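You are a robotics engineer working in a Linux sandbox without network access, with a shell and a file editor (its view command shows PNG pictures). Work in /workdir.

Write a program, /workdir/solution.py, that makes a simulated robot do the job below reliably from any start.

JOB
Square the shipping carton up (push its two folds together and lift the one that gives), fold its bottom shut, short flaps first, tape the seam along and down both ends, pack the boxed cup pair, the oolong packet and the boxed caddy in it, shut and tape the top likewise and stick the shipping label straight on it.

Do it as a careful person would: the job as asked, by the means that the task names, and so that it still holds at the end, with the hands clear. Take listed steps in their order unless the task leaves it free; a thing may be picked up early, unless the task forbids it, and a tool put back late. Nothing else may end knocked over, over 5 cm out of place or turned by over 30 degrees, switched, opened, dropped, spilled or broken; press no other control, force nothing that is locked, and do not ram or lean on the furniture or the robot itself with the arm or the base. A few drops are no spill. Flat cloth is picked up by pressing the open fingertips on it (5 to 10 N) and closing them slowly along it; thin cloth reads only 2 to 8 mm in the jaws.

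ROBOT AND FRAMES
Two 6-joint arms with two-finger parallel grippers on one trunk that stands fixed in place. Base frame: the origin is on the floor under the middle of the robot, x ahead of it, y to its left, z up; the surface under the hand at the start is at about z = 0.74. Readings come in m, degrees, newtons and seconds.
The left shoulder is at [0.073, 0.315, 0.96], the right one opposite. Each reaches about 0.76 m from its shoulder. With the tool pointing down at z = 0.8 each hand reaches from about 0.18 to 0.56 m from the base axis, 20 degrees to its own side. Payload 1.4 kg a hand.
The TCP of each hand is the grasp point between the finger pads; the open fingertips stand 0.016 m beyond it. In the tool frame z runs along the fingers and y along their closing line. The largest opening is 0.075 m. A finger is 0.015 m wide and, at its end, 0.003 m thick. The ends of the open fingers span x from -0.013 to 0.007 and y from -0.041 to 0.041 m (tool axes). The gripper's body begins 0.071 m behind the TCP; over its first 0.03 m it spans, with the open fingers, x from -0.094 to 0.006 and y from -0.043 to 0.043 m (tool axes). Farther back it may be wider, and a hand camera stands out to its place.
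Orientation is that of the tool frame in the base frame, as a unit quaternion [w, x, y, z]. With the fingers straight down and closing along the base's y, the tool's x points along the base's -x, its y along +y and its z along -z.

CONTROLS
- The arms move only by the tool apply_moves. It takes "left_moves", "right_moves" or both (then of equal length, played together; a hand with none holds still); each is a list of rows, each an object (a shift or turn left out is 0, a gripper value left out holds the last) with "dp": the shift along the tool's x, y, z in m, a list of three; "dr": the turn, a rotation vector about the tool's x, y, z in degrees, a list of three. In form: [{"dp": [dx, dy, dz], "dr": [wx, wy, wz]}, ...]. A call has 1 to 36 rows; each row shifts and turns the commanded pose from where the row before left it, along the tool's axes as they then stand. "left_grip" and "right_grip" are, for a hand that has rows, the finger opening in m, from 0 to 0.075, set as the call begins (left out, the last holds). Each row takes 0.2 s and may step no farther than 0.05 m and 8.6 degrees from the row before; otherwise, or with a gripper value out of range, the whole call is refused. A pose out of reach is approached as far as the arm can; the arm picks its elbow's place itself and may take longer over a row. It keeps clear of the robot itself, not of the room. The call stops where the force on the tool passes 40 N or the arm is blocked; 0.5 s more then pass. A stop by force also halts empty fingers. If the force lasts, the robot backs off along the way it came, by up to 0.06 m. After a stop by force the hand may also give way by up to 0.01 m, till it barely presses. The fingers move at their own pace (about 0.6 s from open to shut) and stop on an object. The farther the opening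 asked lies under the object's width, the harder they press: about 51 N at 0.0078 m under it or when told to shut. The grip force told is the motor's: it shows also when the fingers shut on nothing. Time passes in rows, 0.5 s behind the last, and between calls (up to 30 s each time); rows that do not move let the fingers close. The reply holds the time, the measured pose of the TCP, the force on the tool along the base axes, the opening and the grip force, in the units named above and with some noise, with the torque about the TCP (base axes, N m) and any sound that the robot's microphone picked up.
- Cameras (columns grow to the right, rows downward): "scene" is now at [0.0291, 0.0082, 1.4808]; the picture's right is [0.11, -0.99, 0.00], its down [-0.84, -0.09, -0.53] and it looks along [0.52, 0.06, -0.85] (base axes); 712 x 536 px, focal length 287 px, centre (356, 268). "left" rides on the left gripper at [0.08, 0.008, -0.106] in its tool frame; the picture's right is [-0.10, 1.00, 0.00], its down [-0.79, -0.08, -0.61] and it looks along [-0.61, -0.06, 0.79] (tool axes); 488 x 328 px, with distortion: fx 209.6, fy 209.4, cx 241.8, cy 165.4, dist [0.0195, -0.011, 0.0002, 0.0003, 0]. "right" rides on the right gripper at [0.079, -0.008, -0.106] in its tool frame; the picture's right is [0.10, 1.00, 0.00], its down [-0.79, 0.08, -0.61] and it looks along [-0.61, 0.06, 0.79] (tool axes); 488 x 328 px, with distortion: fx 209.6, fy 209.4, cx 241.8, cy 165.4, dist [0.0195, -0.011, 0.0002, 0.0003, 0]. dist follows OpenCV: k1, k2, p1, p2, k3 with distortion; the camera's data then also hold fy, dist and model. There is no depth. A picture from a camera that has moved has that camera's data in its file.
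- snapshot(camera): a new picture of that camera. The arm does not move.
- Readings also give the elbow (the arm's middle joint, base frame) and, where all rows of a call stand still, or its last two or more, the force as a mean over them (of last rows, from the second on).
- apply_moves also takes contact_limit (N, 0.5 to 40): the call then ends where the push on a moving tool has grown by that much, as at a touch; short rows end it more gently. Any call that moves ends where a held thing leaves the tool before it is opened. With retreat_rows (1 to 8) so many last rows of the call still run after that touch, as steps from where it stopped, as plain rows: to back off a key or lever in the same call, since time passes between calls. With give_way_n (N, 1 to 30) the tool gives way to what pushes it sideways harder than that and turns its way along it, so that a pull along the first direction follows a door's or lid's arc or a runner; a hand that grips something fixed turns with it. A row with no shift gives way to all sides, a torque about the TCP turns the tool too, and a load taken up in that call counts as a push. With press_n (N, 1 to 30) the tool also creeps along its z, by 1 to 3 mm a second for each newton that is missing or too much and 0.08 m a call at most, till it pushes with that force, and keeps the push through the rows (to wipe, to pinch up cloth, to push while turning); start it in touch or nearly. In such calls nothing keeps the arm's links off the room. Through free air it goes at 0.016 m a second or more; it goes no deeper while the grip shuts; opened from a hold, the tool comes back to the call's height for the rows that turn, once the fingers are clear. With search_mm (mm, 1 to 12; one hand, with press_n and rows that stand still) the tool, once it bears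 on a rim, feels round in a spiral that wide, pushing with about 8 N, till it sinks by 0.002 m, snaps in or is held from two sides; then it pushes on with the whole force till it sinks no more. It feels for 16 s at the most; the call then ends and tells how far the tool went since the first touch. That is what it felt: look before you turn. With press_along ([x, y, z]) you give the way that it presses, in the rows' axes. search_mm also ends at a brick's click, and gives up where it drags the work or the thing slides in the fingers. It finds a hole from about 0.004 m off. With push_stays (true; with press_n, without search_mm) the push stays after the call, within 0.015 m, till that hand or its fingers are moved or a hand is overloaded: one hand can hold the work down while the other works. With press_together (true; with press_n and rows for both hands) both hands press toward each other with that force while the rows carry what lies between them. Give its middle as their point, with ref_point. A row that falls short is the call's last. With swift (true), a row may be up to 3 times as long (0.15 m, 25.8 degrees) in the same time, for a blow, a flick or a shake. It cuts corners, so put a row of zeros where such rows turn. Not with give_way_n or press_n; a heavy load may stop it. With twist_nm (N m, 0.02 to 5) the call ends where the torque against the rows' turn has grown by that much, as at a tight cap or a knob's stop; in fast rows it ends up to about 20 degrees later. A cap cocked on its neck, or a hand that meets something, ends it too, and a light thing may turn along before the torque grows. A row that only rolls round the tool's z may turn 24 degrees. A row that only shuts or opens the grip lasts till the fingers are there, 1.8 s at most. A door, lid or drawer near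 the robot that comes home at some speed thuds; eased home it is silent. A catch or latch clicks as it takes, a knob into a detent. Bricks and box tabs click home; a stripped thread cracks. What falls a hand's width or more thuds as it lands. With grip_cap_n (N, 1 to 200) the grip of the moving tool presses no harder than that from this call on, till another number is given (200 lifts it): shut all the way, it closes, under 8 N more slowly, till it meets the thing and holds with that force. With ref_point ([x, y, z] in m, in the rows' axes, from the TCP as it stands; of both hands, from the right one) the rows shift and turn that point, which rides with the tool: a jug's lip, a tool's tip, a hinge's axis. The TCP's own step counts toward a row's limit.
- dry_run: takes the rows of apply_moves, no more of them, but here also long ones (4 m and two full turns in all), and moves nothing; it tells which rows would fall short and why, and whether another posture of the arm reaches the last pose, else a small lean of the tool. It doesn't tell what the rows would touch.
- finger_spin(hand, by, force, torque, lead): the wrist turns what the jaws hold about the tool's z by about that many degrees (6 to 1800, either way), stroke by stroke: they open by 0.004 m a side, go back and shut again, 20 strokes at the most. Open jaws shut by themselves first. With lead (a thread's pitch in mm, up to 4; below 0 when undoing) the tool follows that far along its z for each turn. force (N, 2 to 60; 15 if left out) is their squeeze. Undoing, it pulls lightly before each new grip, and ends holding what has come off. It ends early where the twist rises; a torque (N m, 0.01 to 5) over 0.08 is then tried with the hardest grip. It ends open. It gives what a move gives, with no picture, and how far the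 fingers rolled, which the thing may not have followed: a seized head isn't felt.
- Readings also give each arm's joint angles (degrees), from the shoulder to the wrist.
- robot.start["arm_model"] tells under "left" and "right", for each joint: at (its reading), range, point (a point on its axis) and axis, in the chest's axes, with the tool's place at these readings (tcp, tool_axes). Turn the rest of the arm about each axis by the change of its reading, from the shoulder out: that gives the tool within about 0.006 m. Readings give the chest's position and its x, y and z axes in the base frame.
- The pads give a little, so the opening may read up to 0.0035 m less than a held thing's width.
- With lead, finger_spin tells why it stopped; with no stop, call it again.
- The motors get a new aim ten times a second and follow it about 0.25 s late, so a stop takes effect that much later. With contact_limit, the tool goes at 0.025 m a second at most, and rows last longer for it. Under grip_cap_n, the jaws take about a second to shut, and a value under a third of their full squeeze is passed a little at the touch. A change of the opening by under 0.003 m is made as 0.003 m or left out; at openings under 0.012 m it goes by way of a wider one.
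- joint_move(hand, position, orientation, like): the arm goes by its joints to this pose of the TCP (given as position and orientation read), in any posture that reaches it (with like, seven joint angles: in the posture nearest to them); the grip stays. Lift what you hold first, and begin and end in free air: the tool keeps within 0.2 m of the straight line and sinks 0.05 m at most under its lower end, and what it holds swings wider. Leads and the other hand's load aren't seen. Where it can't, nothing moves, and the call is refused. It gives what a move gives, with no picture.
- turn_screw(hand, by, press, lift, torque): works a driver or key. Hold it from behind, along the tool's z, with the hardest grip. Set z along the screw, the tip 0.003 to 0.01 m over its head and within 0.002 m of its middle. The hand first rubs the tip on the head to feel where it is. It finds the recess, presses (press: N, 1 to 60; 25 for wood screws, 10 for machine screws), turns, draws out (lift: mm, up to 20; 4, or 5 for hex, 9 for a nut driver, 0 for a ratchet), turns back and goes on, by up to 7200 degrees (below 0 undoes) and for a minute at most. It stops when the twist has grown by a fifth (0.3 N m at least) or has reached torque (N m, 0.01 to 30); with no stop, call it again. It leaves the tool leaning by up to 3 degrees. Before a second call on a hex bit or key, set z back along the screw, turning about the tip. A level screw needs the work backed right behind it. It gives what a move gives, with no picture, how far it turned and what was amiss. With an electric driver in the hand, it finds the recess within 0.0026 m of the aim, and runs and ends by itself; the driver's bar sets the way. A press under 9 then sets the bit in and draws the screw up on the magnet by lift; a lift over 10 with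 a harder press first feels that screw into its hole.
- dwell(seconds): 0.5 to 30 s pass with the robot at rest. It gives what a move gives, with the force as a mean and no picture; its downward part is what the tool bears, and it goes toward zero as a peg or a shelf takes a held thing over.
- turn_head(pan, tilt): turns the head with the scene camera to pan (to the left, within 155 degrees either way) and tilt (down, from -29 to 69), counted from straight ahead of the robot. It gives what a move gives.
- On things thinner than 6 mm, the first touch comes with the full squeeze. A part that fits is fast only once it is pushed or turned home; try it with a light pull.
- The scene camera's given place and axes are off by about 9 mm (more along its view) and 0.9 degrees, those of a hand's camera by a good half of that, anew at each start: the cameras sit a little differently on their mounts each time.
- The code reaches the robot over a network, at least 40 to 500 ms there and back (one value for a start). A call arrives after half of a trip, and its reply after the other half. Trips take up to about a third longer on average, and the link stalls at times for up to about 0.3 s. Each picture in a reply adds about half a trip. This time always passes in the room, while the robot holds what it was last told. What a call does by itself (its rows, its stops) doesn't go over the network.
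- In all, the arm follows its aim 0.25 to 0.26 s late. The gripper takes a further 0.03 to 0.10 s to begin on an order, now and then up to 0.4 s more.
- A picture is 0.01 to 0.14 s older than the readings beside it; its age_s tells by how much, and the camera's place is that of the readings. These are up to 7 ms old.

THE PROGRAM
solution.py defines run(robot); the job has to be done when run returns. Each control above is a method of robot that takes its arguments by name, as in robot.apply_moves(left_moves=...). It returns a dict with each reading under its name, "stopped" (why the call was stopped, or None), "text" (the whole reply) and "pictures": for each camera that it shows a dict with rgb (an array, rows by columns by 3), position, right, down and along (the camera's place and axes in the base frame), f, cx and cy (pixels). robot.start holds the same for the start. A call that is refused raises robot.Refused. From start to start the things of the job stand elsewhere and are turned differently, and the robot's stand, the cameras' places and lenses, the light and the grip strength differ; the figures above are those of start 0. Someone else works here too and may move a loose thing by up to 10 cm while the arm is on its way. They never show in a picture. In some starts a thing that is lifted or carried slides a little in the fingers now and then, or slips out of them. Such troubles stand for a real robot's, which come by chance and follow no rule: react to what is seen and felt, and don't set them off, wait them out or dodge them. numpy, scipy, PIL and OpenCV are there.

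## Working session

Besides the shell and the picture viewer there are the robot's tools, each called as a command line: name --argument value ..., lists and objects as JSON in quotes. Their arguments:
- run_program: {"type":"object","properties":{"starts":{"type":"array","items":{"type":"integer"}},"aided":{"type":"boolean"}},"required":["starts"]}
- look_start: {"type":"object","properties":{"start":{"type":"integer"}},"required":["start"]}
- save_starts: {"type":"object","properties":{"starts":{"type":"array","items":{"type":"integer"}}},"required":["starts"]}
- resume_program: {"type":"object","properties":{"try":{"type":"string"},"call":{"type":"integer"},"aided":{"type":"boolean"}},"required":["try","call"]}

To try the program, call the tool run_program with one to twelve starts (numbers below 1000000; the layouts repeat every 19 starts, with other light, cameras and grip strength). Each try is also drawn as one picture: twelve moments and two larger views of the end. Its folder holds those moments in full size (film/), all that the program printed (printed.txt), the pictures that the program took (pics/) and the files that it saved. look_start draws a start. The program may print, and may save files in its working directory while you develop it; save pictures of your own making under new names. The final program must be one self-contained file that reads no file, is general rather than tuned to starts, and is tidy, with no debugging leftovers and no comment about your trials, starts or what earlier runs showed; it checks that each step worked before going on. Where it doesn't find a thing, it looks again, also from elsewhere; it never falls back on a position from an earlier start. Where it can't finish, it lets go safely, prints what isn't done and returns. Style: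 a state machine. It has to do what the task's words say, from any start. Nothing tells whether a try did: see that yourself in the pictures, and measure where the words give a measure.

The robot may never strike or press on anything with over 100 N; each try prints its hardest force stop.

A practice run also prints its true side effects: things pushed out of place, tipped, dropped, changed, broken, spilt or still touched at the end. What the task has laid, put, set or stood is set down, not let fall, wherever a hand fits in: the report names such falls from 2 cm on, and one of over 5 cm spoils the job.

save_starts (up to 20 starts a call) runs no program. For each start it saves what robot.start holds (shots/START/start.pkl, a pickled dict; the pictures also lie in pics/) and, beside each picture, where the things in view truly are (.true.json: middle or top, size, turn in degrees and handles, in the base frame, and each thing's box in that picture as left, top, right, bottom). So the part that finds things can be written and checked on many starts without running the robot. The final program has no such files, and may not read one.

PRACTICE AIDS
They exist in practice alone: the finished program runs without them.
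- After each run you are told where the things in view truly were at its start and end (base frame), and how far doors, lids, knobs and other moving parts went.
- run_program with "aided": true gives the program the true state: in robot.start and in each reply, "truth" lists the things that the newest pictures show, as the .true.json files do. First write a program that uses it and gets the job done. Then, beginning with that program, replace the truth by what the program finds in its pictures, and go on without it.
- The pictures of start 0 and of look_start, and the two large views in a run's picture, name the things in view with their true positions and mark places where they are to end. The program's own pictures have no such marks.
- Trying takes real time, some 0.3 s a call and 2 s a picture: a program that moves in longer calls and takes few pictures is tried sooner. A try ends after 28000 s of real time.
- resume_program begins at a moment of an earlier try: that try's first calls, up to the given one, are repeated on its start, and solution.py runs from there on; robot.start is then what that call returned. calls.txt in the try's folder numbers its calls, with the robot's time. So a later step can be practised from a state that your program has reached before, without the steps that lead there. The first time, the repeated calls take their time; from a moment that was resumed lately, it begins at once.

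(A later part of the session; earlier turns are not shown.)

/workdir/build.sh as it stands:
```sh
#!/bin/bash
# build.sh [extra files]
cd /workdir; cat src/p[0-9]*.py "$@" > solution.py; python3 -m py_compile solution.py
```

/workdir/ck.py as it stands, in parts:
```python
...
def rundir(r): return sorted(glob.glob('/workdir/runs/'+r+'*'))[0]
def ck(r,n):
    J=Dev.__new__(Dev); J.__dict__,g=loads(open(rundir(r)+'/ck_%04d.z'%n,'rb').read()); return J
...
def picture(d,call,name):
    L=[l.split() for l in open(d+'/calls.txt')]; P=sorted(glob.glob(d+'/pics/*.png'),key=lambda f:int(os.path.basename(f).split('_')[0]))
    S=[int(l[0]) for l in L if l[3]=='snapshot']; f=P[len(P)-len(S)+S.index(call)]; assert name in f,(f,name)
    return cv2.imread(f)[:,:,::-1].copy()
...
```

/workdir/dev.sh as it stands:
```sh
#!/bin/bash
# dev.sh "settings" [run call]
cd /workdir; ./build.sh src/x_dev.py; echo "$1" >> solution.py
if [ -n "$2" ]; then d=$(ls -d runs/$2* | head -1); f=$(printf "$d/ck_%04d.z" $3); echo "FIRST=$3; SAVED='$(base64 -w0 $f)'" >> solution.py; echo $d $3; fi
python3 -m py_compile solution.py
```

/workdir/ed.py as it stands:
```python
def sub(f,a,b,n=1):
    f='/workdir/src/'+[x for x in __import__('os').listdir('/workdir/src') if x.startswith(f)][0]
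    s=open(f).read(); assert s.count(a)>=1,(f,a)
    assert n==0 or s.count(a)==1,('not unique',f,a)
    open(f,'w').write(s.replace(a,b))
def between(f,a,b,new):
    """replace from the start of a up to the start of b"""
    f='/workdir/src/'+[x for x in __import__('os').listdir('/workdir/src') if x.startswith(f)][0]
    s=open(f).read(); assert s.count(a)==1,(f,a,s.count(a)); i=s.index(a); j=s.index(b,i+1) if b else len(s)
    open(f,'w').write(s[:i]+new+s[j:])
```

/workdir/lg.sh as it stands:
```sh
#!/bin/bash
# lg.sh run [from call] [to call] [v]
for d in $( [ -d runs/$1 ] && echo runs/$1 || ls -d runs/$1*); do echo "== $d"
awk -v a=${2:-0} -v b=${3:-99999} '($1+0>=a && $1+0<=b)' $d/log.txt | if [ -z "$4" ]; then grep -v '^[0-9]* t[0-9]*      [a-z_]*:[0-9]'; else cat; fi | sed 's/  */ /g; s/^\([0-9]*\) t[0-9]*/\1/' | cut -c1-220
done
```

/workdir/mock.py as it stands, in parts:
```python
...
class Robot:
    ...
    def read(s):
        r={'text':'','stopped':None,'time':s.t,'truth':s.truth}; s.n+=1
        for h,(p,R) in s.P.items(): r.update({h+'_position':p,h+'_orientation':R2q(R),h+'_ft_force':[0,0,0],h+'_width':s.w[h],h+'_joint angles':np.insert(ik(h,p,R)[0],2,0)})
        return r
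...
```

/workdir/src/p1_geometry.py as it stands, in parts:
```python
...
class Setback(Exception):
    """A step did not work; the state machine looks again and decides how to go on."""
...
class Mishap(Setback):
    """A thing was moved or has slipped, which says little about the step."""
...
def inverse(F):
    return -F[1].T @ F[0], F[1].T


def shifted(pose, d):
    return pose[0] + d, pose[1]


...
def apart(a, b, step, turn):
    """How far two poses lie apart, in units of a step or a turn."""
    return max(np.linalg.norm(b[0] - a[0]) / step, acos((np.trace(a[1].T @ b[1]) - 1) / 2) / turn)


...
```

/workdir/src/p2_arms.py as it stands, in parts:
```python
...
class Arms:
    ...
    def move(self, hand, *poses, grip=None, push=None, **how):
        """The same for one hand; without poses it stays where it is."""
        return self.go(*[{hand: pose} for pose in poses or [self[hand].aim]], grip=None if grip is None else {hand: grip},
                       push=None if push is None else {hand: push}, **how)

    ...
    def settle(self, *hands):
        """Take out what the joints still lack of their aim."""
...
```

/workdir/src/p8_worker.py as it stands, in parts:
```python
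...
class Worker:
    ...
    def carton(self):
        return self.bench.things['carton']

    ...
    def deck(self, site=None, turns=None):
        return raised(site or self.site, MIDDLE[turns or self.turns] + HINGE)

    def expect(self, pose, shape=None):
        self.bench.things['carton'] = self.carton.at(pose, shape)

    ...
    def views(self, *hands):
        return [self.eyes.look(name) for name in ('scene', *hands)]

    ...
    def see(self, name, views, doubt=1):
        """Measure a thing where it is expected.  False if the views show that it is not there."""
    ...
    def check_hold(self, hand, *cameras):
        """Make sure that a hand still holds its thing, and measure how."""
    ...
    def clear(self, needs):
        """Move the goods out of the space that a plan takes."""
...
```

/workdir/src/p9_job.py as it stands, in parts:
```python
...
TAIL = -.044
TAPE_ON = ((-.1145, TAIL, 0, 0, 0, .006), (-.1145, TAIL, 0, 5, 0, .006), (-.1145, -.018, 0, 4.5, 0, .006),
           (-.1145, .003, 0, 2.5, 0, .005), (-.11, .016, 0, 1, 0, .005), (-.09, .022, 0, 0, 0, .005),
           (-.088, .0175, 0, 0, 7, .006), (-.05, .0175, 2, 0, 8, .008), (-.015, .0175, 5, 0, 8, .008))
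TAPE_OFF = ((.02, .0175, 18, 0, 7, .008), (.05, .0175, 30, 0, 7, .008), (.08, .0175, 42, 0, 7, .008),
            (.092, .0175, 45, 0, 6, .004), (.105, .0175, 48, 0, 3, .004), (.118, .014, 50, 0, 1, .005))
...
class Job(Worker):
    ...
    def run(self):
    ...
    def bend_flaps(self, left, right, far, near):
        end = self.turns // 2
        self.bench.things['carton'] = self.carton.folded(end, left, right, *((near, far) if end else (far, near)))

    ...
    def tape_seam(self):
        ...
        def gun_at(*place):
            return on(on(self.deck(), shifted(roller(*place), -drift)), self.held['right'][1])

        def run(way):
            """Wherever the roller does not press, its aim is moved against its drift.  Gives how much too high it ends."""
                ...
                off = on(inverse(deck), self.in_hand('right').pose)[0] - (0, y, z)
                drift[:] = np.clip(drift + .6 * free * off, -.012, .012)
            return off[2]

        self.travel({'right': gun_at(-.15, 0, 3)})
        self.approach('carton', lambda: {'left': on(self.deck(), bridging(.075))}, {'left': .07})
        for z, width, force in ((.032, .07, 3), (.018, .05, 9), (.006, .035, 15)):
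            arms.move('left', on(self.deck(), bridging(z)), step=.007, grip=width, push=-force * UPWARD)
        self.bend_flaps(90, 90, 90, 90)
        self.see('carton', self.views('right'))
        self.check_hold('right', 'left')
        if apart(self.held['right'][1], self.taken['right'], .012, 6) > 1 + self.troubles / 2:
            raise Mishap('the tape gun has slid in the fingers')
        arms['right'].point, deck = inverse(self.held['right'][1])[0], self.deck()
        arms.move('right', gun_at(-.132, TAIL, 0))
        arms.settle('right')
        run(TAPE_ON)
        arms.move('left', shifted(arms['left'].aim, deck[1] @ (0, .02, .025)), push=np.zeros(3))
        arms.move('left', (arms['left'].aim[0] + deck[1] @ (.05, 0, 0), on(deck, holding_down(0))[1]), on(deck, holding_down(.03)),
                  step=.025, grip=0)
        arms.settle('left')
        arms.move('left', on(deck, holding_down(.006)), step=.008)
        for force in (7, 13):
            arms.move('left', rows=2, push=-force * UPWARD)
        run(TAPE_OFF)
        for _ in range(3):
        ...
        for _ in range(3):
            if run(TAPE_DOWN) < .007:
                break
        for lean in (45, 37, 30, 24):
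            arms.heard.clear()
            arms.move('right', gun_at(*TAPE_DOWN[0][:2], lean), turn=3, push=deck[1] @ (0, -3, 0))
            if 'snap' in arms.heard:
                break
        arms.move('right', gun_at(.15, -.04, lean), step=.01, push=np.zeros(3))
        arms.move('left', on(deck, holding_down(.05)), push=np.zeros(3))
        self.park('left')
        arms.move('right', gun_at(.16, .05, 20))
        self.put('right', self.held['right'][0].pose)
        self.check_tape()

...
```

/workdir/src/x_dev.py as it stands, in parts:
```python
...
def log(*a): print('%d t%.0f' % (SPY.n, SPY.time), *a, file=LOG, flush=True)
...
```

```bash
cd /workdir; cat src/p2*
```

```text
# ---------------------------------------------------------------- arm control

BASE = frame(0, 0, 0)
PLATE = box(BASE, (-.2, -.56, .8), (.178, .56, .862))
BODY = Room([PLATE, box(BASE, (-.06, -.028, .8), (.002, .028, 1.6))])
SAG = vec(0, 1.3, .2, 3, 7, 0)                 # degrees that a link droops for each metre of lever
TABLE_TOP = box(BASE, (-1, -1, 0), (1, 1, TABLE))
REST = vec(-35, -20, 120, 70, 90, 0)
BLOCKED = 'the arm was blocked'


class Arm(Chain):
    """What is known about one arm: where it is meant to be, and how it errs."""

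    def __init__(self, name):
        super().__init__(name)
        self.name, self.nominal = name, Chain(name)
        self.offset = np.zeros(6)              # true minus read joint angles
        self.backlash = vec(.18, .03, .03, .02, .07, .03)
        self.friction = vec(.35, 1.3, .95, .9, .85, .85)   # degrees that a joint trails its command
        self.lead = np.zeros(6)                # the way that each joint last turned, -1 to 1
        self.trim = np.zeros(6)
        self.push = np.zeros(3)
        self.point = TIP                       # where on the tool the push acts
        self.load = None                       # balls that cover what the hand holds
        self.weight = 0.                       # the part of its weight that the arm bears
        self.adrift = False                    # whether a stop has left the command known only roughly
        self.read = self.width = self.opening = self.aim = self.command = None

    def error(self, q):
        return self.offset - self.backlash * self.lead + SAG * self.torques(q, (0, 0, -1), (-.04, 0, -.13))

    @property
    def q(self):
        return self.read + self.error(self.read)

    @property
    def pose(self):
        return self.fk(self.q)

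    def balls(self, q=None):
        q = self.q if q is None else q
        held = [] if self.load is None else [placed(self.fk(q), self.load)]
        return np.vstack(self.ball_groups(q, max(self.width, self.opening)) + held)

    def strained(self, q, push):
        """The joint angles that are commanded for a push."""
        return q + np.degrees(self.torques(q, push, self.point) / STIFFNESS)

    def leeway(self, q):
        """How far the arm is from the robot's body."""
        return BODY.gap(np.vstack(self.ball_groups(q, 0)[1:]))

    def allows(self, q, push):
        """Whether the robot takes the command for a push: it must be clear of the body, and not too far from the tool."""
        command = self.strained(q, push)
        return (np.linalg.norm(self.fk(command)[0] - self.fk(q)[0]) < .046 + .004 * np.linalg.norm(push)
                and self.leeway(command) > -.007)

    def nearest(self, pose_of, units, need=6, span=8):
        """The pose nearest to pose_of(0, 0) that the arm reaches well, clear of the robot's body."""
        best = None
        for i, j in sorted(itertools.product(range(-span, span + 1), repeat=2), key=lambda k: math.hypot(*k)):
            pose = pose_of(i * units[0], j * units[1])
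            q, margin = self.ik(pose)
            if margin > 0 and pose[0][0] < .35:
                margin = min(margin, 600 * self.leeway(q))
            if margin >= need:
                return pose
            if best is None or margin > best[0]:
                best = margin, pose
        return best[1]

    def rebase(self):
        """Go on from where the arm has come to rest."""
        self.aim, self.command, self.push, self.trim = self.pose, self.nominal.fk(self.read), np.zeros(3), np.zeros(6)

    def command_for(self, q, before, push):
        """The pose to command so that the arm truly stands at q and pushes as asked."""
        self.lead += (np.sign(q - before) - self.lead) * np.minimum(1, abs(q - before) / .12)
        while np.linalg.norm(push) > 4 and not self.allows(q, push):
            push = .92 * push
        bearing = 0 if self.load is None else self.torques(q, (0, 0, self.weight), self.load[:, :3].mean(0))
        q = self.strained(q, push) - self.error(q) + self.lead * self.friction + self.trim + np.degrees(bearing / STIFFNESS)
        return self.nominal.fk(np.clip(q, LIMITS[:, 0] + .5, LIMITS[:, 1] - .5))


class Arms:
    """Moves both arms to true poses, with feed-forward for friction, backlash and pushes."""

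    def __init__(self, robot):
        self.robot = robot
        self.arm = {h: Arm(h) for h in HANDS}
        self.heard, self.stopped = [], None
        self.note(robot.start)
        for arm in self.arm.values():
            arm.opening = arm.width
            arm.rebase()

    def __getitem__(self, hand):
        return self.arm[hand]

    def note(self, reply):
        for h, arm in self.arm.items():
            arm.read, arm.width = np.delete(reply[h + '_joint angles'], 2), reply[h + '_width']
        for sounds in re.findall(r'heard: (.*)', reply['text']):
            self.heard += re.findall(r'\w+', sounds)
        return reply

    def wait(self, seconds):
        self.note(self.robot.dwell(seconds=seconds))

    def play(self, paths, grip=None, push=None, hold=1, again=True, **options):
        """Run equally long lists of poses; pushes are ramped over them.  False if cut short."""
        count, push = len(next(iter(paths.values()))), push or {}
        rows = {h: [self[h].command] for h in paths}
        before = {h: self[h].ik(self[h].aim)[0] for h in paths}
        for k in [*range(count)] + [count - 1] * hold:
            goal = {}
            for h, path in paths.items():
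                arm, (q, margin) = self[h], self[h].ik(path[k])
                if margin < -4:
                    raise Setback(f'a pose is out of the {h} arm\'s reach')
                force = arm.push + (push.get(h, arm.push) - arm.push) * (k + 1) / count
                goal[h], before[h] = arm.command_for(q, before[h], force), q
            n = max(steps(rows[h][-1], goal[h], .049, 8.5) for h in paths)
            for h in paths:
                rows[h] += blend(rows[h][-1], goal[h], n)
        for h, path in paths.items():
            self[h].aim, self[h].push = path[-1], vec(*push.get(h, self[h].push))
            self[h].opening = (grip or {}).get(h, self[h].opening)
        if not options:
            rows = {h: rows.get(h, [self[h].command] * max(map(len, rows.values()))) for h in HANDS}
        for h, width in (grip or {}).items():
            options[h + '_grip'] = float(width)
        aims, eased = {h: self[h].aim for h in HANDS}, {h: .85 * self[h].push for h in HANDS}
        if self.send({h: r[1:] for h, r in rows.items()}, options):
            return True
        pushing = any(force.any() for force in eased.values())
        return again and pushing and BLOCKED in self.stopped and self.go(aims, rows=3, push=eased, again=False)

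    def send(self, rows, options):
        self.stopped = None
        while left := len(next(iter(rows.values()))):
            size, call = math.ceil(left / math.ceil(left / 36)), dict(options)
            for h, path in rows.items():
                call[h + '_moves'] = [{'dp': (a[1].T @ (b[0] - a[0])).tolist(), 'dr': rotvec(a[1].T @ b[1]).tolist()}
                                      for a, b in zip([self[h].command] + path, path[:size])]
                self[h].command = path[size - 1]
            reply = self.note(self.robot.apply_moves(**call))
            short = re.findall(r'(\w+) hand out of reach', reply['text'])
            self.stopped = reply['stopped'] or ('out of reach' if short else None)
            if self.stopped:
                halted = rows if reply['stopped'] else short
                for h in halted:
                    self[h].adrift = True
                emptied = re.search(r'in row (\d+) \((\w+) hand\): the held thing', reply['text'])
                if emptied and self[emptied[2]].load is None:
                    rows = self.rest_of(rows, min(size, int(emptied[1])) - 1)
                    continue
                for h in halted:
                    if reply['stopped'] or not self[h].push.any():
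                        self[h].rebase()
                if emptied:
                    self[emptied[2]].load = None
                    raise Mishap(f'what the {emptied[2]} hand held has slipped out')
                return False
            rows = {h: path[size:] for h, path in rows.items()}
        return True

    def rest_of(self, rows, k):
        """The rows from the kth on, begun from where the arms have stopped."""
        for h in rows:
            self[h].command = self[h].nominal.fk(self[h].read)
        n = max(steps(self[h].command, path[k], .02, 5) for h, path in rows.items())
        return {h: blend(self[h].command, path[k], n) + path[k + 1:] for h, path in rows.items()}

    def anchor(self, hand):
        """Make the command known again, by a move by joints to where the arm stands."""
        arm = self[hand]
        place, R = arm.nominal.fk(arm.read)
        with contextlib.suppress(self.robot.Refused):
            reply = self.note(self.robot.joint_move(hand=hand, position=place.tolist(), like=np.insert(arm.read, 2, 0).tolist(),
                                                    orientation=np.roll(Rotation.from_matrix(R).as_quat(), 1).tolist()))
            arm.rebase()
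            arm.command, arm.adrift = (place, R), bool(reply['stopped'])

    def go(self, *waypoints, step=.012, turn=6, rows=1, **how):
        """Straight moves through waypoints, each a dict of poses by hand."""
        paths = {h: [self[h].aim] for h in waypoints[0]}
        for way in waypoints:
            n = max(rows, *(steps(paths[h][-1], way[h], step, turn) for h in paths))
            for h, path in paths.items():
                path += blend(path[-1], way[h], n)
        return self.play({h: path[1:] for h, path in paths.items()}, **how)

    def move(self, hand, *poses, grip=None, push=None, **how):
        """The same for one hand; without poses it stays where it is."""
        return self.go(*[{hand: pose} for pose in poses or [self[hand].aim]], grip=None if grip is None else {hand: grip},
                       push=None if push is None else {hand: push}, **how)

    def stay(self, rows=3, grip=None, push=None, **how):
        """Change the grip or the push on the spot."""
        return self.go({h: self[h].aim for h in {**(grip or {}), **(push or {})}}, rows=rows, grip=grip, push=push, **how)

    def settle(self, *hands):
        """Take out what the joints still lack of their aim."""
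        for h in hands:
            arm = self[h]
            error = arm.ik(arm.aim)[0] - arm.q
            error *= abs(error) > (.15, .35, .2, .3, .3, .3)
            arm.trim = np.clip(arm.trim + np.where(error * arm.lead > 0, 1, .5) * error, -1.5, 1.5)
            arm.lead = np.where(error != 0, np.sign(error), arm.lead)
        self.go({h: self[h].aim for h in hands})

    def route(self, hand, goal, room, other, clearance):
        """Joint angles along a free way to the goal (two trees grown toward each other), or None."""
        arm, rng, room = self[hand], np.random.default_rng(0), room + [TABLE_TOP]

        def space(spheres):
            own = 1 if arm.load is None else ball_gap(spheres[-len(arm.load):], spheres[:8])
            return min(room.gap(spheres), BODY.gap(spheres[5:]), ball_gap(spheres, other) - .01, own)

        start = arm.ik(arm.aim)[0]
        ends = [(arm.balls(q), space(arm.balls(q))) for q in (start, goal)]
        if ends[1][1] < -.02:
            return None

        def free(q):
            spheres = arm.balls(q)
            return space(spheres) >= min(clearance, *(g - .003 + .15 * abs(spheres - s).max() for s, g in ends))

        def line(a, b):
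            return np.linspace(a, b, 2 + int(abs((b - a) * (2, 2, 1.5, 1, 1, .7)).max() / 3))[1:]

        def grow(tree, target):
            way = min(tree, key=lambda w: np.linalg.norm(w[-1] - target))
            points = line(way[-1], target)
            reached = list(itertools.takewhile(free, points))
            if reached:
                tree.append(way + [reached[-1]])
            return len(reached) == len(points)

        trees, low = [[[start]], [[goal]]], np.maximum(arm.limits[:, 0] + 1, (-45, -45, 0, -90, 0, -180))
        targets = [goal] + [arm.ik(shifted(arm.fk(q), d))[0] for d in vec((0, 0, .04), (0, 0, .09), (0, 0, .16), (0, .06 * SIDE[hand], .05))
                            for q in (goal, start)]
        for k in range(500):
            target = targets[k] if k < len(targets) else rng.normal((start + goal + REST) / 3, (25, 20, 20, 35, 30, 40))
            grow(trees[k % 2], np.clip(target, low, arm.limits[:, 1] - 1))
            if grow(trees[1 - k % 2], trees[k % 2][-1][-1]):
                stops = trees[0][-1] + trees[1][-1][-2::-1]
                way = [start] + [q for a, b in zip(stops, stops[1:]) for q in line(a, b)]
                for _ in range(40 * (k > 0)):
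                    i, j = sorted(rng.integers(len(way), size=2))
                    short = list(line(way[i], way[j]))
                    if len(short) < j - i - 1 and all(map(free, short[::-3] + short)):
                        way[i + 1:j + 1] = short
                return way
        return None

    def travel(self, goals, room, grip=None, again=True):
        """Bring hands to poses through free air, together where that is safe."""
        for h in goals:
            self[h].opening = (grip or {}).get(h, self[h].opening)
            if self[h].adrift:
                self.anchor(h)
        q = {h: self[h].ik(pose)[0] for h, pose in goals.items()}
        for clearance, order in itertools.product((.018, .011, .005), itertools.permutations(goals)):
            ways, at = {}, {h: self[h].q for h in HANDS}
            for h in order:
                ways[h] = self.route(h, q[h], room, self[OTHER[h]].balls(at[OTHER[h]]), clearance)
                at[h] = q[h]
            if None not in ways.values():
                break
        else:
            raise Setback('there is no free way for the arm')
        legs = [{h: way} for h, way in ways.items()]
        if len(legs) == 2:
            n = max(map(len, ways.values()))
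            both = {h: way + way[-1:] * (n - len(way)) for h, way in ways.items()}
            gaps = [ball_gap(self['left'].balls(a), self['right'].balls(b)) for a, b in zip(both['left'], both['right'])]
            if min(gaps) >= min(.03, gaps[0], gaps[-1]):
                legs = [both]
        for leg in legs:
            for h in leg:
                self[h].trim = np.zeros(6)
            pace = 1 if any(self[h].weight > 2 for h in leg) else 2
            paths = {h: [self[h].fk(x) for x in way[pace:-1:pace] + way[-1:]] for h, way in leg.items()}
            if not self.play(paths, {h: w for h, w in (grip or {}).items() if h in leg}, {h: np.zeros(3) for h in leg}):
                if again and BLOCKED + ';' in self.stopped:
                    return self.travel(goals, room, grip, False)
                raise Setback('the arm was stopped on its way: ' + self.stopped)

    def park(self, room, hands=HANDS):
        self.travel({h: self[h].fk(REST) for h in hands}, room)
```

```bash
cd /workdir; grep -E "heard" runs/099_start89/log.txt | sed 's/  */ /g; s/^\([0-9]*\) t[0-9]*/\1/' | awk '$1>375' | cut -c1-110; ./lg.sh 099_start89 735 765 v; echo; grep -E "heard" runs/099_start93/log.txt | sed 's/  */ /g; s/^\([0-9]*\) t[0-9]*/\1/' | awk '$1>600' | cut -c1-110
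```

```text
385 >> tape_seam:2548/tape_bottom heard: rip
386 >> tape_seam:2548/tape_bottom heard: rip
390 >> tape_seam:2548/tape_bottom heard: rip
391 >> tape_seam:2548/tape_bottom heard: rip
392 >> tape_seam:2548/tape_bottom heard: rip
399 >> tape_seam:2556/tape_bottom heard: rip, rip
400 >> tape_seam:2556/tape_bottom heard: rip
401 >> tape_seam:2556/tape_bottom heard: rip
403 >> tape_seam:2556/tape_bottom heard: rip
406 >> tape_seam:2558/tape_bottom heard: rip
407 >> tape_seam:2558/tape_bottom heard: rip
408 >> tape_seam:2561/tape_bottom heard: rip
410 >> tape_seam:2565/tape_bottom heard: snap
== runs/099_start89
736 see approach:1855/take m0.83 n161 moved [0 2 0] tape gun at [392 -472 769] -50 | err [1 1 0] [-0 1 0] yaw 1 tilt 0
737 approach:1861/take r[294 -300 822] e[2 -1 4] [0 -1 0] F[1 0 -0] w50
738 approach:1862/take r[286 -302 814] e[-6 -2 -4] [-1 1 -0] F[-1 -1 -0] w50
739 take:1901/tape_seam r[285 -302 759] e[-7 -2 -4] [-1 1 -0] F[-0 -0 2] w50
740 take:1903/tape_seam r[298 -296 767] e[7 3 4] [1 -1 0] F[0 -0 -1] w50
741 take:1904/tape_seam r[297 -297 767] e[5 3 4] [0 -1 1] F[-1 1 -0] w22
742 take:1908/tape_seam r[293 -299 796] e[1 1 3] [0 0 0] F[-1 -0 -6] w22
744 hold take:1909/tape_seam m0.72 n117 w22 [-0 4 2] [0 -0 1] tape gun at [393 -469 800] -50 | err [-1 1 3] [-0 0 2] yaw 0 tilt 1
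746 tape_seam:2536/tape_top r[496 -277 1035] e[-1 -3 3] [0 -0 -1] F[0 -1 -2] w22
747 approach:1853/tape_seam l[325 -102 921] e[-1 2 -0] [0 0 0] F[-2 3 -1] w70
749 see approach:1855/tape_seam m0.83 n257 moved [-0 1 0] carton at [373 -151 790] 44 [89 90 85 88 87 80 78 51 49] | err [-1 1 0] yaw -0.2 true [90 ? ? 90 ? 87 87 52 51] tilt 90
750 approach:1861/tape_seam l[324 -103 920] e[-2 -0 -1] [0 0 -0] F[1 -4 -0] w70
751 approach:1862/tape_seam l[326 -104 922] e[-0 -1 1] [-0 -0 -0] F[-0 0 -1] w70
752 tape_seam:2539/tape_top l[324 -101 877] e[-2 2 -1] [0 0 -0] F[1 -1 3] w70
753 tape_seam:2539/tape_top l[323 -100 857] e[-3 2 -7] [1 1 -1] F[0 -1 9] w52
754 tape_seam:2539/tape_top l[322 -98 852] e[-4 4 -0] [1 1 -0] F[-2 2 21] w41
756 see tape_seam:2541/tape_top m1.00 n116 moved [-0 -1 0] carton at [372 -152 790] 44 [89 90 85 88 87 90 90 87 89] | err [-2 0 0] yaw 0.3 true [90 ? ? ? ? 90 90 90 90] tilt 90
759 hold tape_seam:2542/tape_top m0.92 n170 w22 [1 -1 -2] [-0 0 1] tape gun at [479 -261 835] -136 | err [-0 1 1] [-3 1 2] yaw -0 tilt 90
760 tape_seam:2546/tape_top l[323 -98 851] e[-3 4 -1] [1 1 -0] F[-2 2 21] w37 r[488 -272 986] e[-4 -1 -0] [2 1 1] F[0 0 -3] w22
761 tape_seam:2547/tape_top l[323 -98 851] e[-3 4 -1] [1 1 -0] F[-2 1 20] w37 r[489 -270 982] e[-2 -0 -4] [0 1 -0] F[-4 -0 -2] w22
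762 tape_seam:2548/tape_top l[323 -98 851] e[-3 4 -1] [1 1 -0] F[-2 3 21] w37 r[481 -259 989] e[2 -2 3] [-1 -1 -0] F[2 -2 -5] w22
763 tape_seam:2548/tape_top l[323 -98 851] e[-3 4 -1] [1 1 -0] F[-2 4 21] w37 r[478 -257 986] e[-1 1 2] [-0 -0 -0] F[2 -4 -3] w22
764 tape_seam:2548/tape_top l[323 -98 851] e[-3 4 -1] [1 1 -0] F[-2 4 21] w37 r[478 -257 1011] e[-0 2 0] [-0 -0 -0] F[4 -3 -6] w22
765 tape_seam:2548/tape_top l[323 -98 851] e[-3 4 -1] [1 1 -0] F[-2 2 20] w37 r[476 -257 1034] e[-2 2 2] [-0 -0 -0] F[0 -1 -5] w22

626 >> tape_seam:2548/tape_top heard: rip
627 >> tape_seam:2548/tape_top heard: snap, rip
631 >> tape_seam:2548/tape_top heard: rip
632 >> tape_seam:2548/tape_top heard: rip
633 >> tape_seam:2548/tape_top heard: rip, rip
640 >> tape_seam:2556/tape_top heard: rip
641 >> tape_seam:2556/tape_top heard: rip
642 >> tape_seam:2556/tape_top heard: rip
643 >> tape_seam:2556/tape_top heard: rip
647 >> tape_seam:2558/tape_top heard: rip
648 >> tape_seam:2558/tape_top heard: rip
649 >> tape_seam:2561/tape_top heard: rip, snap, rip
650 >> tape_seam:2565/tape_top heard: snap, rip
654 >> tape_seam:2571/tape_top heard: snap
```

```bash
cd /workdir; grep -E "^ *(7[5-9][0-9]|80[0-9]|81[01]) " runs/099_start89/calls.txt | grep snapshot | cut -c1-80; ls runs/099_start89/film | head -20; tail -5 runs/099_start89/printed.txt | cut -c1-300; ls runs/099_start89 | grep -v -E '^(ck_|fit_)'
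```

```text
755 1303.0 s snapshot
756 1303.2 s snapshot
757 1303.3 s snapshot
758 1303.5 s snapshot
759 1303.6 s snapshot
797 1381.2 s snapshot
798 1381.3 s snapshot
804 1389.0 s snapshot
805 1389.2 s snapshot
809 1398.7 s snapshot
810 1398.8 s snapshot
811 1398.9 s snapshot
00_0s.png
01_452s.png
02_861s.png
03_935s.png
04_1056s.png
05_1134s.png
06_1263s.png
07_1303s.png
08_1417s.png
09_1430s.png
10_1480s.png
11_1505s.png
taping the top: the flaps are not shut
taping the top: there is no room to take the tape gun
taping the top: there is no room to take the tape gun
taping the top: the tape gun is nowhere to be seen
not done: taping the top, labelling, putting the tape gun back
calls.txt
film
film.png
log.txt
pics
printed.txt
solution.py
```

```bash
cd /workdir; rm -f tmp/a.png; python3 - <<'EOF'
exec(open('/workdir/ck.py').read())
d=rundir('099_start89')
def P(n,name,c=None,sc=1):
    im=picture(d,n,name)[:,:,::-1]
    if c: im=im[c[1]:c[3],c[0]:c[2]]
    return cv2.resize(im,(488,328),interpolation=cv2.INTER_CUBIC)
a=[P(757,'scene',(340,170,584,334)),P(758,'right'),P(759,'left')]
b=[P(797,'scene',(340,170,584,334)),P(798,'right'),P(804,'scene',(340,170,584,334))]
cv2.imwrite('/workdir/tmp/a.png',np.vstack([np.hstack(a),np.hstack(b)]))
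EOF
ls -la tmp/a.png
```

```text
-rw-r--r-- 1 agent agent 1372783 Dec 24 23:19 tmp/a.png
```

View /workdir/tmp/a.png

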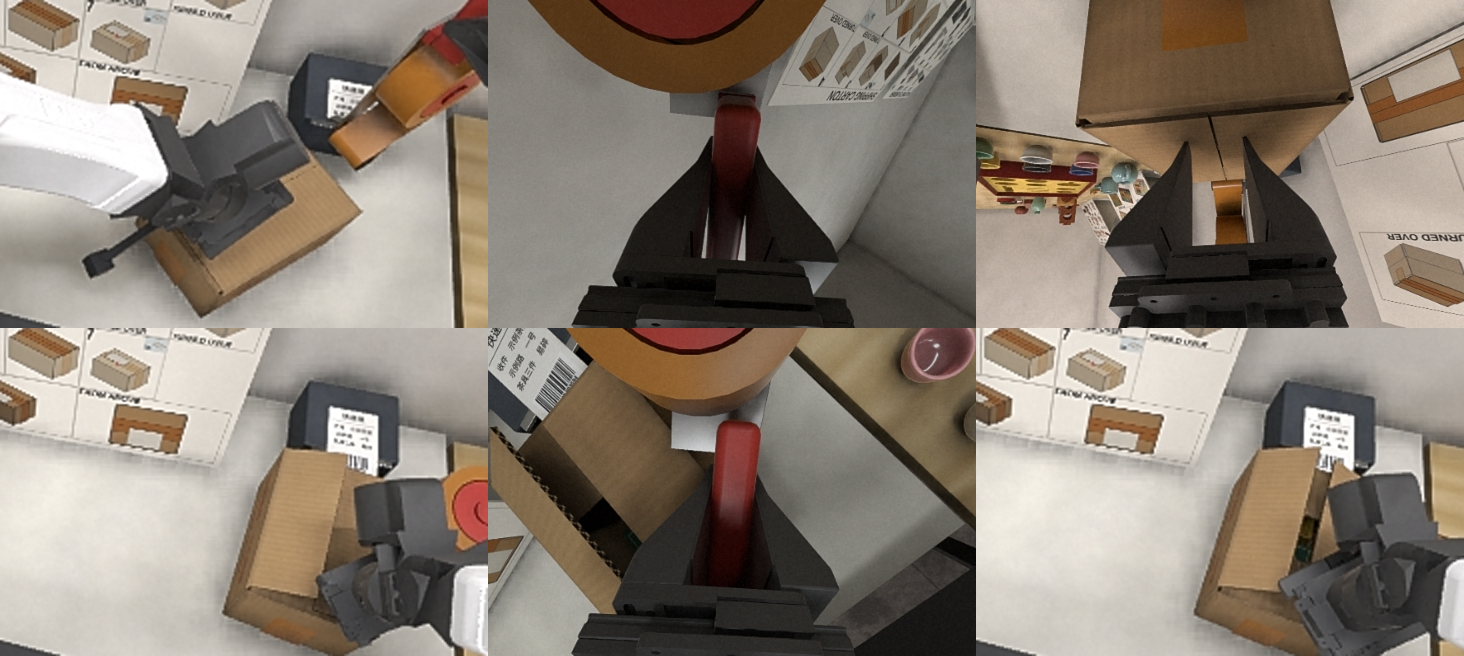

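```bash
cd /workdir; for r in 099_start93 099_start89 099_start90; do grep -E "hold tape_seam" runs/$r/log.txt | cut -c1-150; done; rm -f tmp/a.png; python3 - <<'EOF'
exec(open('/workdir/ck.py').read())
rows=[]
for r in ('099_start89','099_start93','099_start90'):
    d=rundir(r); ns=[int(l.split()[0]) for l in open(d+'/log.txt') if 'hold tape_seam' in l]; ims=[]
    for n in ns:
        a=picture(d,n,'left')[:,:,::-1][150:270,200:320]; b=picture(d,n-2,'scene')[:,:,::-1]
        ims.append(cv2.resize(a,(300,300),interpolation=cv2.INTER_CUBIC))
        ims.append(cv2.resize(b[150:270,470:590],(300,300),interpolation=cv2.INTER_CUBIC))
    rows.append(np.hstack(ims[:4]))
cv2.imwrite('/workdir/tmp/a.png',np.vstack(rows))
EOF
ls -la tmp/a.png
```

```text
317 t541 hold tape_seam:2542/tape_bottom m0.75 n186 w22 [-1 -1 -1] [2 1 0] tape gun at [516 -176 901] -129 | err [-3 -1 4] [-3 -1 3] yaw -33 tilt 91
622 t1058 hold tape_seam:2542/tape_top m0.91 n164 w22 [-1 -0 -2] [1 1 0] tape gun at [520 -203 831] -129 | err [-3 -1 4] [-3 -1 3] yaw -30 tilt 91
381 t676 hold tape_seam:2542/tape_bottom m0.69 n200 w22 [0 -2 -1] [-0 0 1] tape gun at [508 -239 904] -131 | err [-0 -1 1] [-1 0 1] yaw -8 tilt 90
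759 t1303 hold tape_seam:2542/tape_top m0.92 n170 w22 [1 -1 -2] [-0 0 1] tape gun at [479 -261 835] -136 | err [-0 1 1] [-3 1 2] yaw -0 tilt 90
313 t582 hold tape_seam:2542/tape_bottom m0.69 n192 w22 [0 -1 1] [2 0 0] tape gun at [524 -107 905] -123 | err [-3 -1 5] [-6 -0 4] yaw -18 tilt 91
648 t1167 hold tape_seam:2542/tape_top m0.77 n164 w22 [-1 0 3] [1 1 0] tape gun at [514 -146 833] -130 | err [-2 -1 5] [-5 0 4] yaw -26 tilt 90
-rw-r--r-- 1 agent agent 1311739 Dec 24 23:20 tmp/a.png
```

View /workdir/tmp/a.png

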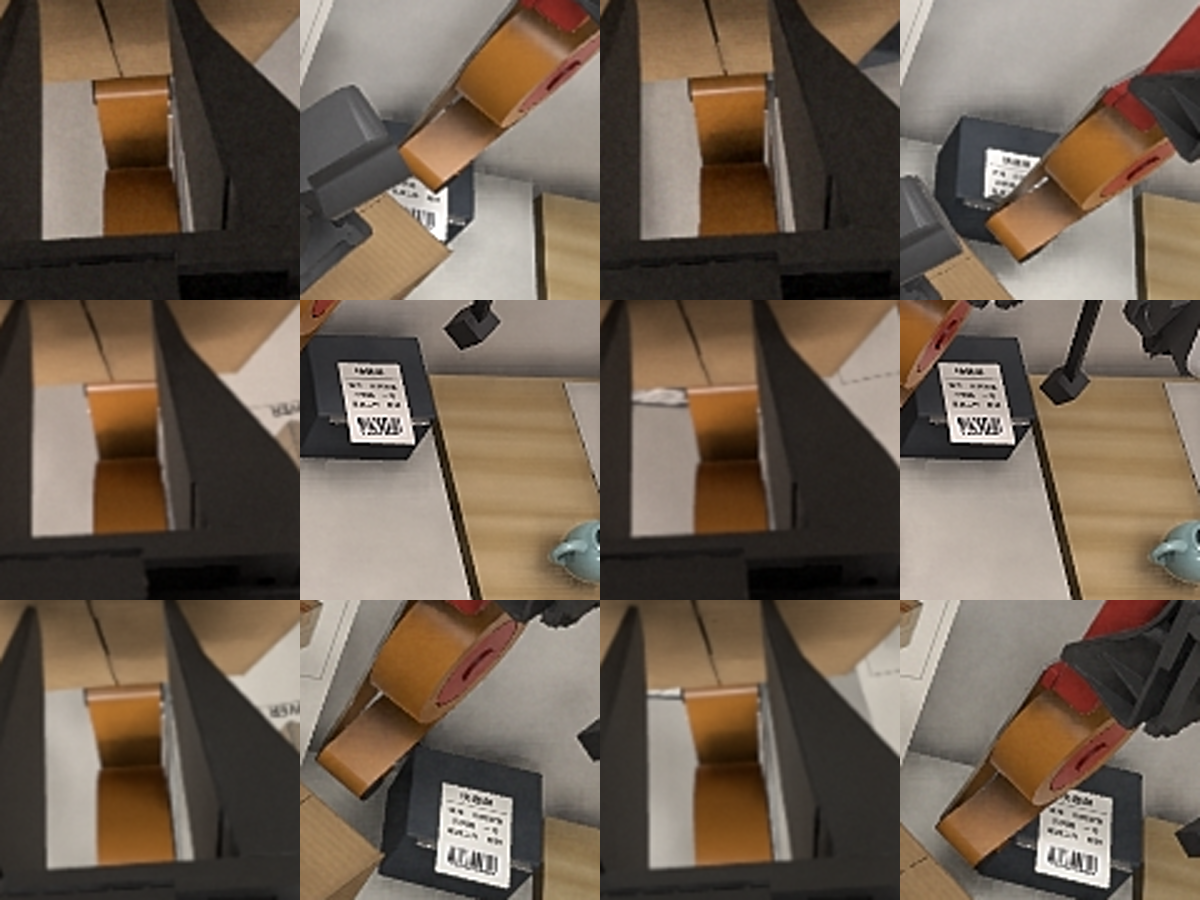

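```bash
cd /workdir; python3 - <<'EOF'
import glob,re
for d in sorted(glob.glob('runs/084*')+glob.glob('runs/085*')+glob.glob('runs/092*')+glob.glob('runs/099*')):
    L=open(d+'/log.txt').read().split('\n'); out=[]
    for i,l in enumerate(L):
        if 'hold tape_seam' in l:
            n=int(l.split()[0]); s=['.']*34
            for m in L[i:i+70]:
                if 'heard' in m and 0<=int(m.split()[0])-n-3<34:
                    h=m.split('heard:')[1]; s[int(m.split()[0])-n-3]='B' if 'snap' in h and 'rip' in h else 'S' if 'snap' in h else 'r'
            out.append(''.join(s))
    print(d[5:].ljust(13),' | '.join(out))
EOF
grep CHECK runs/099_start89/log.txt | tail -8 | cut -c1-100
```

```text
084_start40   ..r...rrr......rrrr....rr.S....... | .rB...rrr......rrrr...r.B.S.......
084_start41   ..r...rrr......rrrr...r.r.S....... | .rB...rrr......rrrr......rS.......
084_start44   ..r...rrr......rrrr...r.r.S....... | .rB...rrr......rrr.r..rrBB....S...
084_start46   ..r...rrr......rrrr...r.rrr..S.... | ..r...rrr......rrrr...r...S....... | ..r...rrr......rrrr...r.r.S....... | .rB...rrr......rrrr.....rr...S.... | .rB...rrr......rrrr.....rB...S....
084_start49   ..r...rrr......rrrr....rr.S....... | .rB...rrr......rrrr...r.rB...S....
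084_start50   ..r...rrr......rrrr....rrS........ | .rB...rrrr.....rrrr...r.BB...S....
084_start51   .rr...rrr......rrr.r..rrrS........ | .BB...rrr......rrrrr..rrBB...S....
084_start52   
084_start53   ..r...rrr......rrrr...rrr.S....... | .rB...rrr......rrrr...r.B.S.......
084_start54   
084_start55   ..r...rrr......rrrr...r.r.S....... | .rB...rrr......rrrr...r.B.S.......
084_start56   ..r.r.rrr......rrrr....rr.S....... | .rB...rrr......rrrr...rrB.S.......
085_start57   ..r...rrr......rrrr....rr.S....... | .................................. | r.B...rrr......rrr.r..rrB.S.......
085_start58   ..r...rrr......rrrr...rrr.S....... | .rB...rrr......rrrr...rrB.S.......
085_start61   ..r...rrr......rrrr...rrr.S....... | .rB...rrr......rrrr....rr.S.......
085_start62   ..r...rrr......rrrr...rrr.S....... | .rB...rrr......rrrr...rrB.S.......
085_start63   
085_start66   ..r...rrr......rrrr....rr.S....... | .rB...rrr......rrrr...rrB.S.......
085_start67   ..r...rrr......rrrr....rr.S....... | .rB...rrr......rrrr...rrB.S.......
085_start69   ..r...rrr......rrrr....rr.S....... | .rB...rrr.r....r.......S.......... | .rB...rrr.r....rrrr.........S..... | .rB...rrr......rrrr...r...S....... | .rB...rrr......rrrr...rrr.S.......
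085_start70   
085_start71   ..r...rrr......rrr.r..rrr.S....... | .rB...rrr......rrrr...rrrB...S....
085_start73   ..r...rrr......rrrr...rrr.S....... | .BBr..Brr......rrr.r..rrBB...S.... | .rB...rrr......rrrr...rrBB...S....
085_start75   ..r...rrr......rrrr....rr.S....... | .rr...rrr......rrrr....rB.S.......
092_start76   ..r...rrr......rrrr...rrr.S....... | .rB...rrr......rrrr....rB.S.......
092_start77   
092_start78   ..r...rrr......rrrr....rr.S....... | .rB...rrr......rrrr...rrB.S.......
092_start79   ..r...rrr......rrrr....rr.S....... | .rBr..rrr......rrrr.....B.S....... | .rB...rrr......rrrr...rrB.S.......
092_start80   .rr...rrr......rrr.r..rrr.S....... | .rB...rrr......rrrr....rBB...S....
092_start81   ..r...rrr......rrrr...rrr.S.......
092_start82   .rr...rrr....r.rrrr...rrr.S....... | .rB...rrr......rrrr...rrBB...S....
092_start84   .................................. | .rr...rrr......rrrr...rrr.S....... | .rB...rrr......rrrr...rrB.S.......
092_start85   ..r...rrr......rrrr...r.r.S....... | .rB...rrr......rrrr...rrB.S.......
092_start86   
092_start87   ..r...rrr......rrrr...rrr.S....... | .rB...rrr......rrrr...rrrB...S....
092_start88   .rrr..rrr......rrr......rS........
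099_start100  ..r...rrr......rrrr....rr.S....... | .rB...rrr......rrrr...rrB.S.......
099_start89   .rr...rrr......rrr.r..rrr.S....... | ..................................
099_start90   ..r...rrr......rrrr...rrr.S....... | .rB...rrr......rrrr...rrB.S.......
099_start91   ..r...rrr......rrrr...rrr.S....... | .rB...rrr......rrrr...rrBB...S....
099_start92   .rr...rrr......rrrr...rrr.S....... | .rB...rrr......rrrr...rrB.S.......
099_start93   ..r...rrr......rrrr...rrr.S....... | .rB...rrr......rrrr...rrBB...S....
099_start94   ..r...rrr......rrrr...rrr.S....... | rBB...rrr......rrrr....rB.S.......
099_start95   ..r...rrr......rrrr....rr.S.......
099_start96   ..r...rrr......rrrr....rr.S....... | .rB...rrr......rrrr...rrBB...S....
099_start97   ..r...rrr......rrrr....rr.S....... | rrB.r..rr......rrrr...rrB.S.......
099_start98   ..r...rrr......rrrr....rr.S....... | .rBr..rrr......rrrr...rrB.S.......
099_start99   ..r...rrr......rrrr...rrr.S....... | .rB...rrr......rrrr....rrB...S....
640 t1098 CHECK fold_top 3 prepare:2082/fold_flaps
657 t1126 CHECK fold_top 3 prepare:2082/fold_flaps
712 t1224 CHECK tape_top 3 prepare:2082/tape_seam
731 t1262 CHECK tape_top 3 prepare:2082/tape_seam
817 t1416 CHECK tape_top 3 prepare:2082/tape_seam
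826 t1429 CHECK tape_top 3 prepare:2082/tape_seam
834 t1441 CHECK tape_top 3 prepare:2082/tape_seam
851 t1479 CHECK tape_top 3 tidy:2778/attempt
```

```bash
cd /workdir; cat > tmp/e.py <<'EOF'
from ed import *
between('p9','TAPE_ON = ((','TAPE_OFF =','''TAPE_UP = ((-.1145, TAIL, 0, 0, 0, .006), (-.1145, TAIL, 0, 5, 0, .006), (-.1145, -.018, 0, 4.5, 0, .006))
TAPE_ON = ((-.1145, .003, 0, 2.5, 0, .005), (-.11, .016, 0, 1, 0, .005), (-.09, .022, 0, 0, 0, .005),
           (-.088, .0175, 0, 0, 7, .006), (-.05, .0175, 2, 0, 8, .008), (-.015, .0175, 5, 0, 8, .008))
''')
between('p9',"        self.bend_flaps(90, 90, 90, 90)\n        self.see('carton', self.views('right'))","        arms.move('left', shifted(arms['left'].aim, deck[1] @ (0, .02, .025))",'''        sprung = self.carton.shape
        try:
            self.bend_flaps(90, 90, 90, 90)
            self.see('carton', self.views('right'))
            self.check_hold('right', 'left')
        finally:
            self.expect(self.carton.pose, sprung)
        if apart(self.held['right'][1], self.taken['right'], .012, 6) > 1 + self.troubles / 2:
            raise Mishap('the tape gun has slid in the fingers')
        arms['right'].point, deck = inverse(self.held['right'][1])[0], self.deck()
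        for _ in range(3):
            arms.move('right', gun_at(-.132, TAIL, 0))
            arms.settle('right')
            arms.heard.clear()
            run(TAPE_UP)
            if 'rip' in arms.heard:
                break
            arms.move('right', gun_at(-.15, -.018, 0), push=np.zeros(3))
        else:
            raise Setback('the tape does not stick')
        run(TAPE_ON)
''')
sub('p9',"""        arms.move('right', gun_at(.15, -.04, lean), step=.01, push=np.zeros(3))
""","""        arms.move('right', gun_at(.15, -.04, lean), step=.01, push=np.zeros(3))
        self.bend_flaps(90, 90, 90, 90)
""")
EOF
PYTHONPATH=. python3 tmp/e.py; ./dev.sh "MAX_SETBACKS=3; STOP='s.state==\"label\"'" 099_start89 731; grep -n "def at\|def folded" -A8 src/p4* | head -60
```

```text
runs/099_start89 731
63:    def at(self, pose, shape=None):
64-        other = copy.copy(self)
65-        other.pose, other.shape = pose, self.shape if shape is None else vec(*shape)
66-        return other
67-
68-    def varied(self, x):
69-        return self.at(nudged(self.pose, x), self.shape + x[6:])
70-
71-    @property
--
236:    def folded(self, end, *bends):
237-        """The carton with the flaps of its bottom (0) or top (1) bent so."""
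238-        return self.at(self.pose, np.r_[self.shape[:1 + 4 * end], bends, self.shape[5 + 4 * end:]])
239-
240-    def panels(self):
241-        """The frames of the walls and then the flaps (x outward, y along the hinge, z from it), and their half widths."""
242-        side = vec(sin(self.shape[0]), -cos(self.shape[0]), 0)
243-        walls = []
244-        for middle, along, half in (((0, self.U, 0), -side, self.V), ((0, -self.U, 0), side, self.V),
```

resume_program --try "099_start89" --call 731 --aided true

```text
start 89: the program ran to its end; ended at 1412 s after 83 calls; force stops 0; side effects: none; picture: runs/100_start89/film.png
truly, at the start (base frame, m): boxed cup pair middle [0.307, 0.403, 0.759], turned -68.0 degrees; shipping carton inside top [0.272, 0.033, 0.813], turned -90.0 degrees; oolong packet middle [0.216, 0.206, 0.757], turned -74.0 degrees; boxed caddy middle [0.419, 0.283, 0.76], turned 53.0 degrees; shipping label middle [0.537, -0.267, 0.815], turned -90.0 degrees; infuser basket middle [0.235, 0.6, 0.758], turned 90.0 degrees; crank handle middle [0.235, 0.679, 0.77], turned 90.0 degrees; shipping carton back bottom flap middle [0.23, -0.107, 0.751], turned to 0.0 degrees (shut 90.0, open 0.0); millstone lid middle [0.245, 0.51, 0.752], turned 90.0 degrees; shipping carton back wall middle [0.313, -0.107, 0.751], turned to 178.0 degrees (shut 90.0, open 0.0); millstone bowl middle [0.375, 0.524, 0.771], turned -30.0 degrees; shipping carton front bottom flap middle [0.23, 0.033, 0.742], turned to 0.0 degrees (shut 90.0, open 0.0); shipping carton left bottom flap middle [0.234, 0.063, 0.748], turned to 0.0 degrees (shut 90.0, open 0.0); shipping carton left wall middle [0.314, 0.063, 0.748], turned to 2.0 degrees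 (shut 90.0, open 0.0); parts holder middle [0.235, 0.725, 0.757], turned -90.0 degrees; shipping carton back top flap middle [0.397, -0.107, 0.751], turned to 0.0 degrees (shut 90.0, open 0.0)
truly, at the end (base frame, m): shipping carton middle [0.419, -0.1, 0.79], turned -46.0 degrees; shipping label middle [0.537, -0.267, 0.815], turned -90.0 degrees; tasting cup middle [0.14, -0.5, 0.754], turned 90.0 degrees; tasting cup middle [0.22, -0.5, 0.754], turned 90.0 degrees; millstone lid middle [0.245, 0.51, 0.752], turned 90.0 degrees; tasting cup middle [0.3, -0.5, 0.754], turned 90.0 degrees; red tape gun middle [0.338, -0.329, 0.769], turned -50.0 degrees; tasting cup middle [0.14, -0.58, 0.754], turned 90.0 degrees; tasting cup middle [0.22, -0.58, 0.754], turned 90.0 degrees; infuser basket middle [0.235, 0.6, 0.758], turned 90.0 degrees; millstone bowl middle [0.375, 0.524, 0.771], turned -30.0 degrees; shipping carton back wall middle [0.316, -0.2, 0.79], turned to 90.0 degrees (shut 90.0, open 0.0); tasting cup middle [0.3, -0.58, 0.754], turned 90.0 degrees; shipping carton back top flap middle [0.342, -0.175, 0.838], turned to 90.2 degrees (shut 90.0, open 0.0); little teapot middle [0.389, -0.543, 0.765], turned -82.0 degrees; crank handle middle [0.235, 0.679, 0.77], turned 90.0 degrees
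truly, parts that move: shipping carton back bottom flap turns from 90 (shut) to 0 (open) degrees: 0 at the start, 0 to 90.3 on the way, 90 at the end; shipping carton back wall turns from 90 (shut) to 0 (open) degrees: 178 at the start, 45 to 178 on the way, 90 at the end; shipping carton front bottom flap turns from 90 (shut) to 0 (open) degrees: 0 at the start, 0 to 90.4 on the way, 90 at the end; shipping carton left bottom flap turns from 90 (shut) to 0 (open) degrees: 0 at the start, 0 to 106.2 on the way, 89.7 at the end; shipping carton left wall turns from 90 (shut) to 0 (open) degrees: 2 at the start, 2 to 135 on the way, 90 at the end; shipping carton back top flap turns from 90 (shut) to 0 (open) degrees: 0 at the start, -0.1 to 90.4 on the way, 90.2 at the end; shipping carton left top flap turns from 90 (shut) to 0 (open) degrees: 0 at the start, 0 to 101.3 on the way, 90 at the end; shipping carton front top flap turns from 90 (shut) to 0 (open) degrees: 0 at the start, -4.1 to 90.3 on the way, 90.3 at the end
labelling:
```

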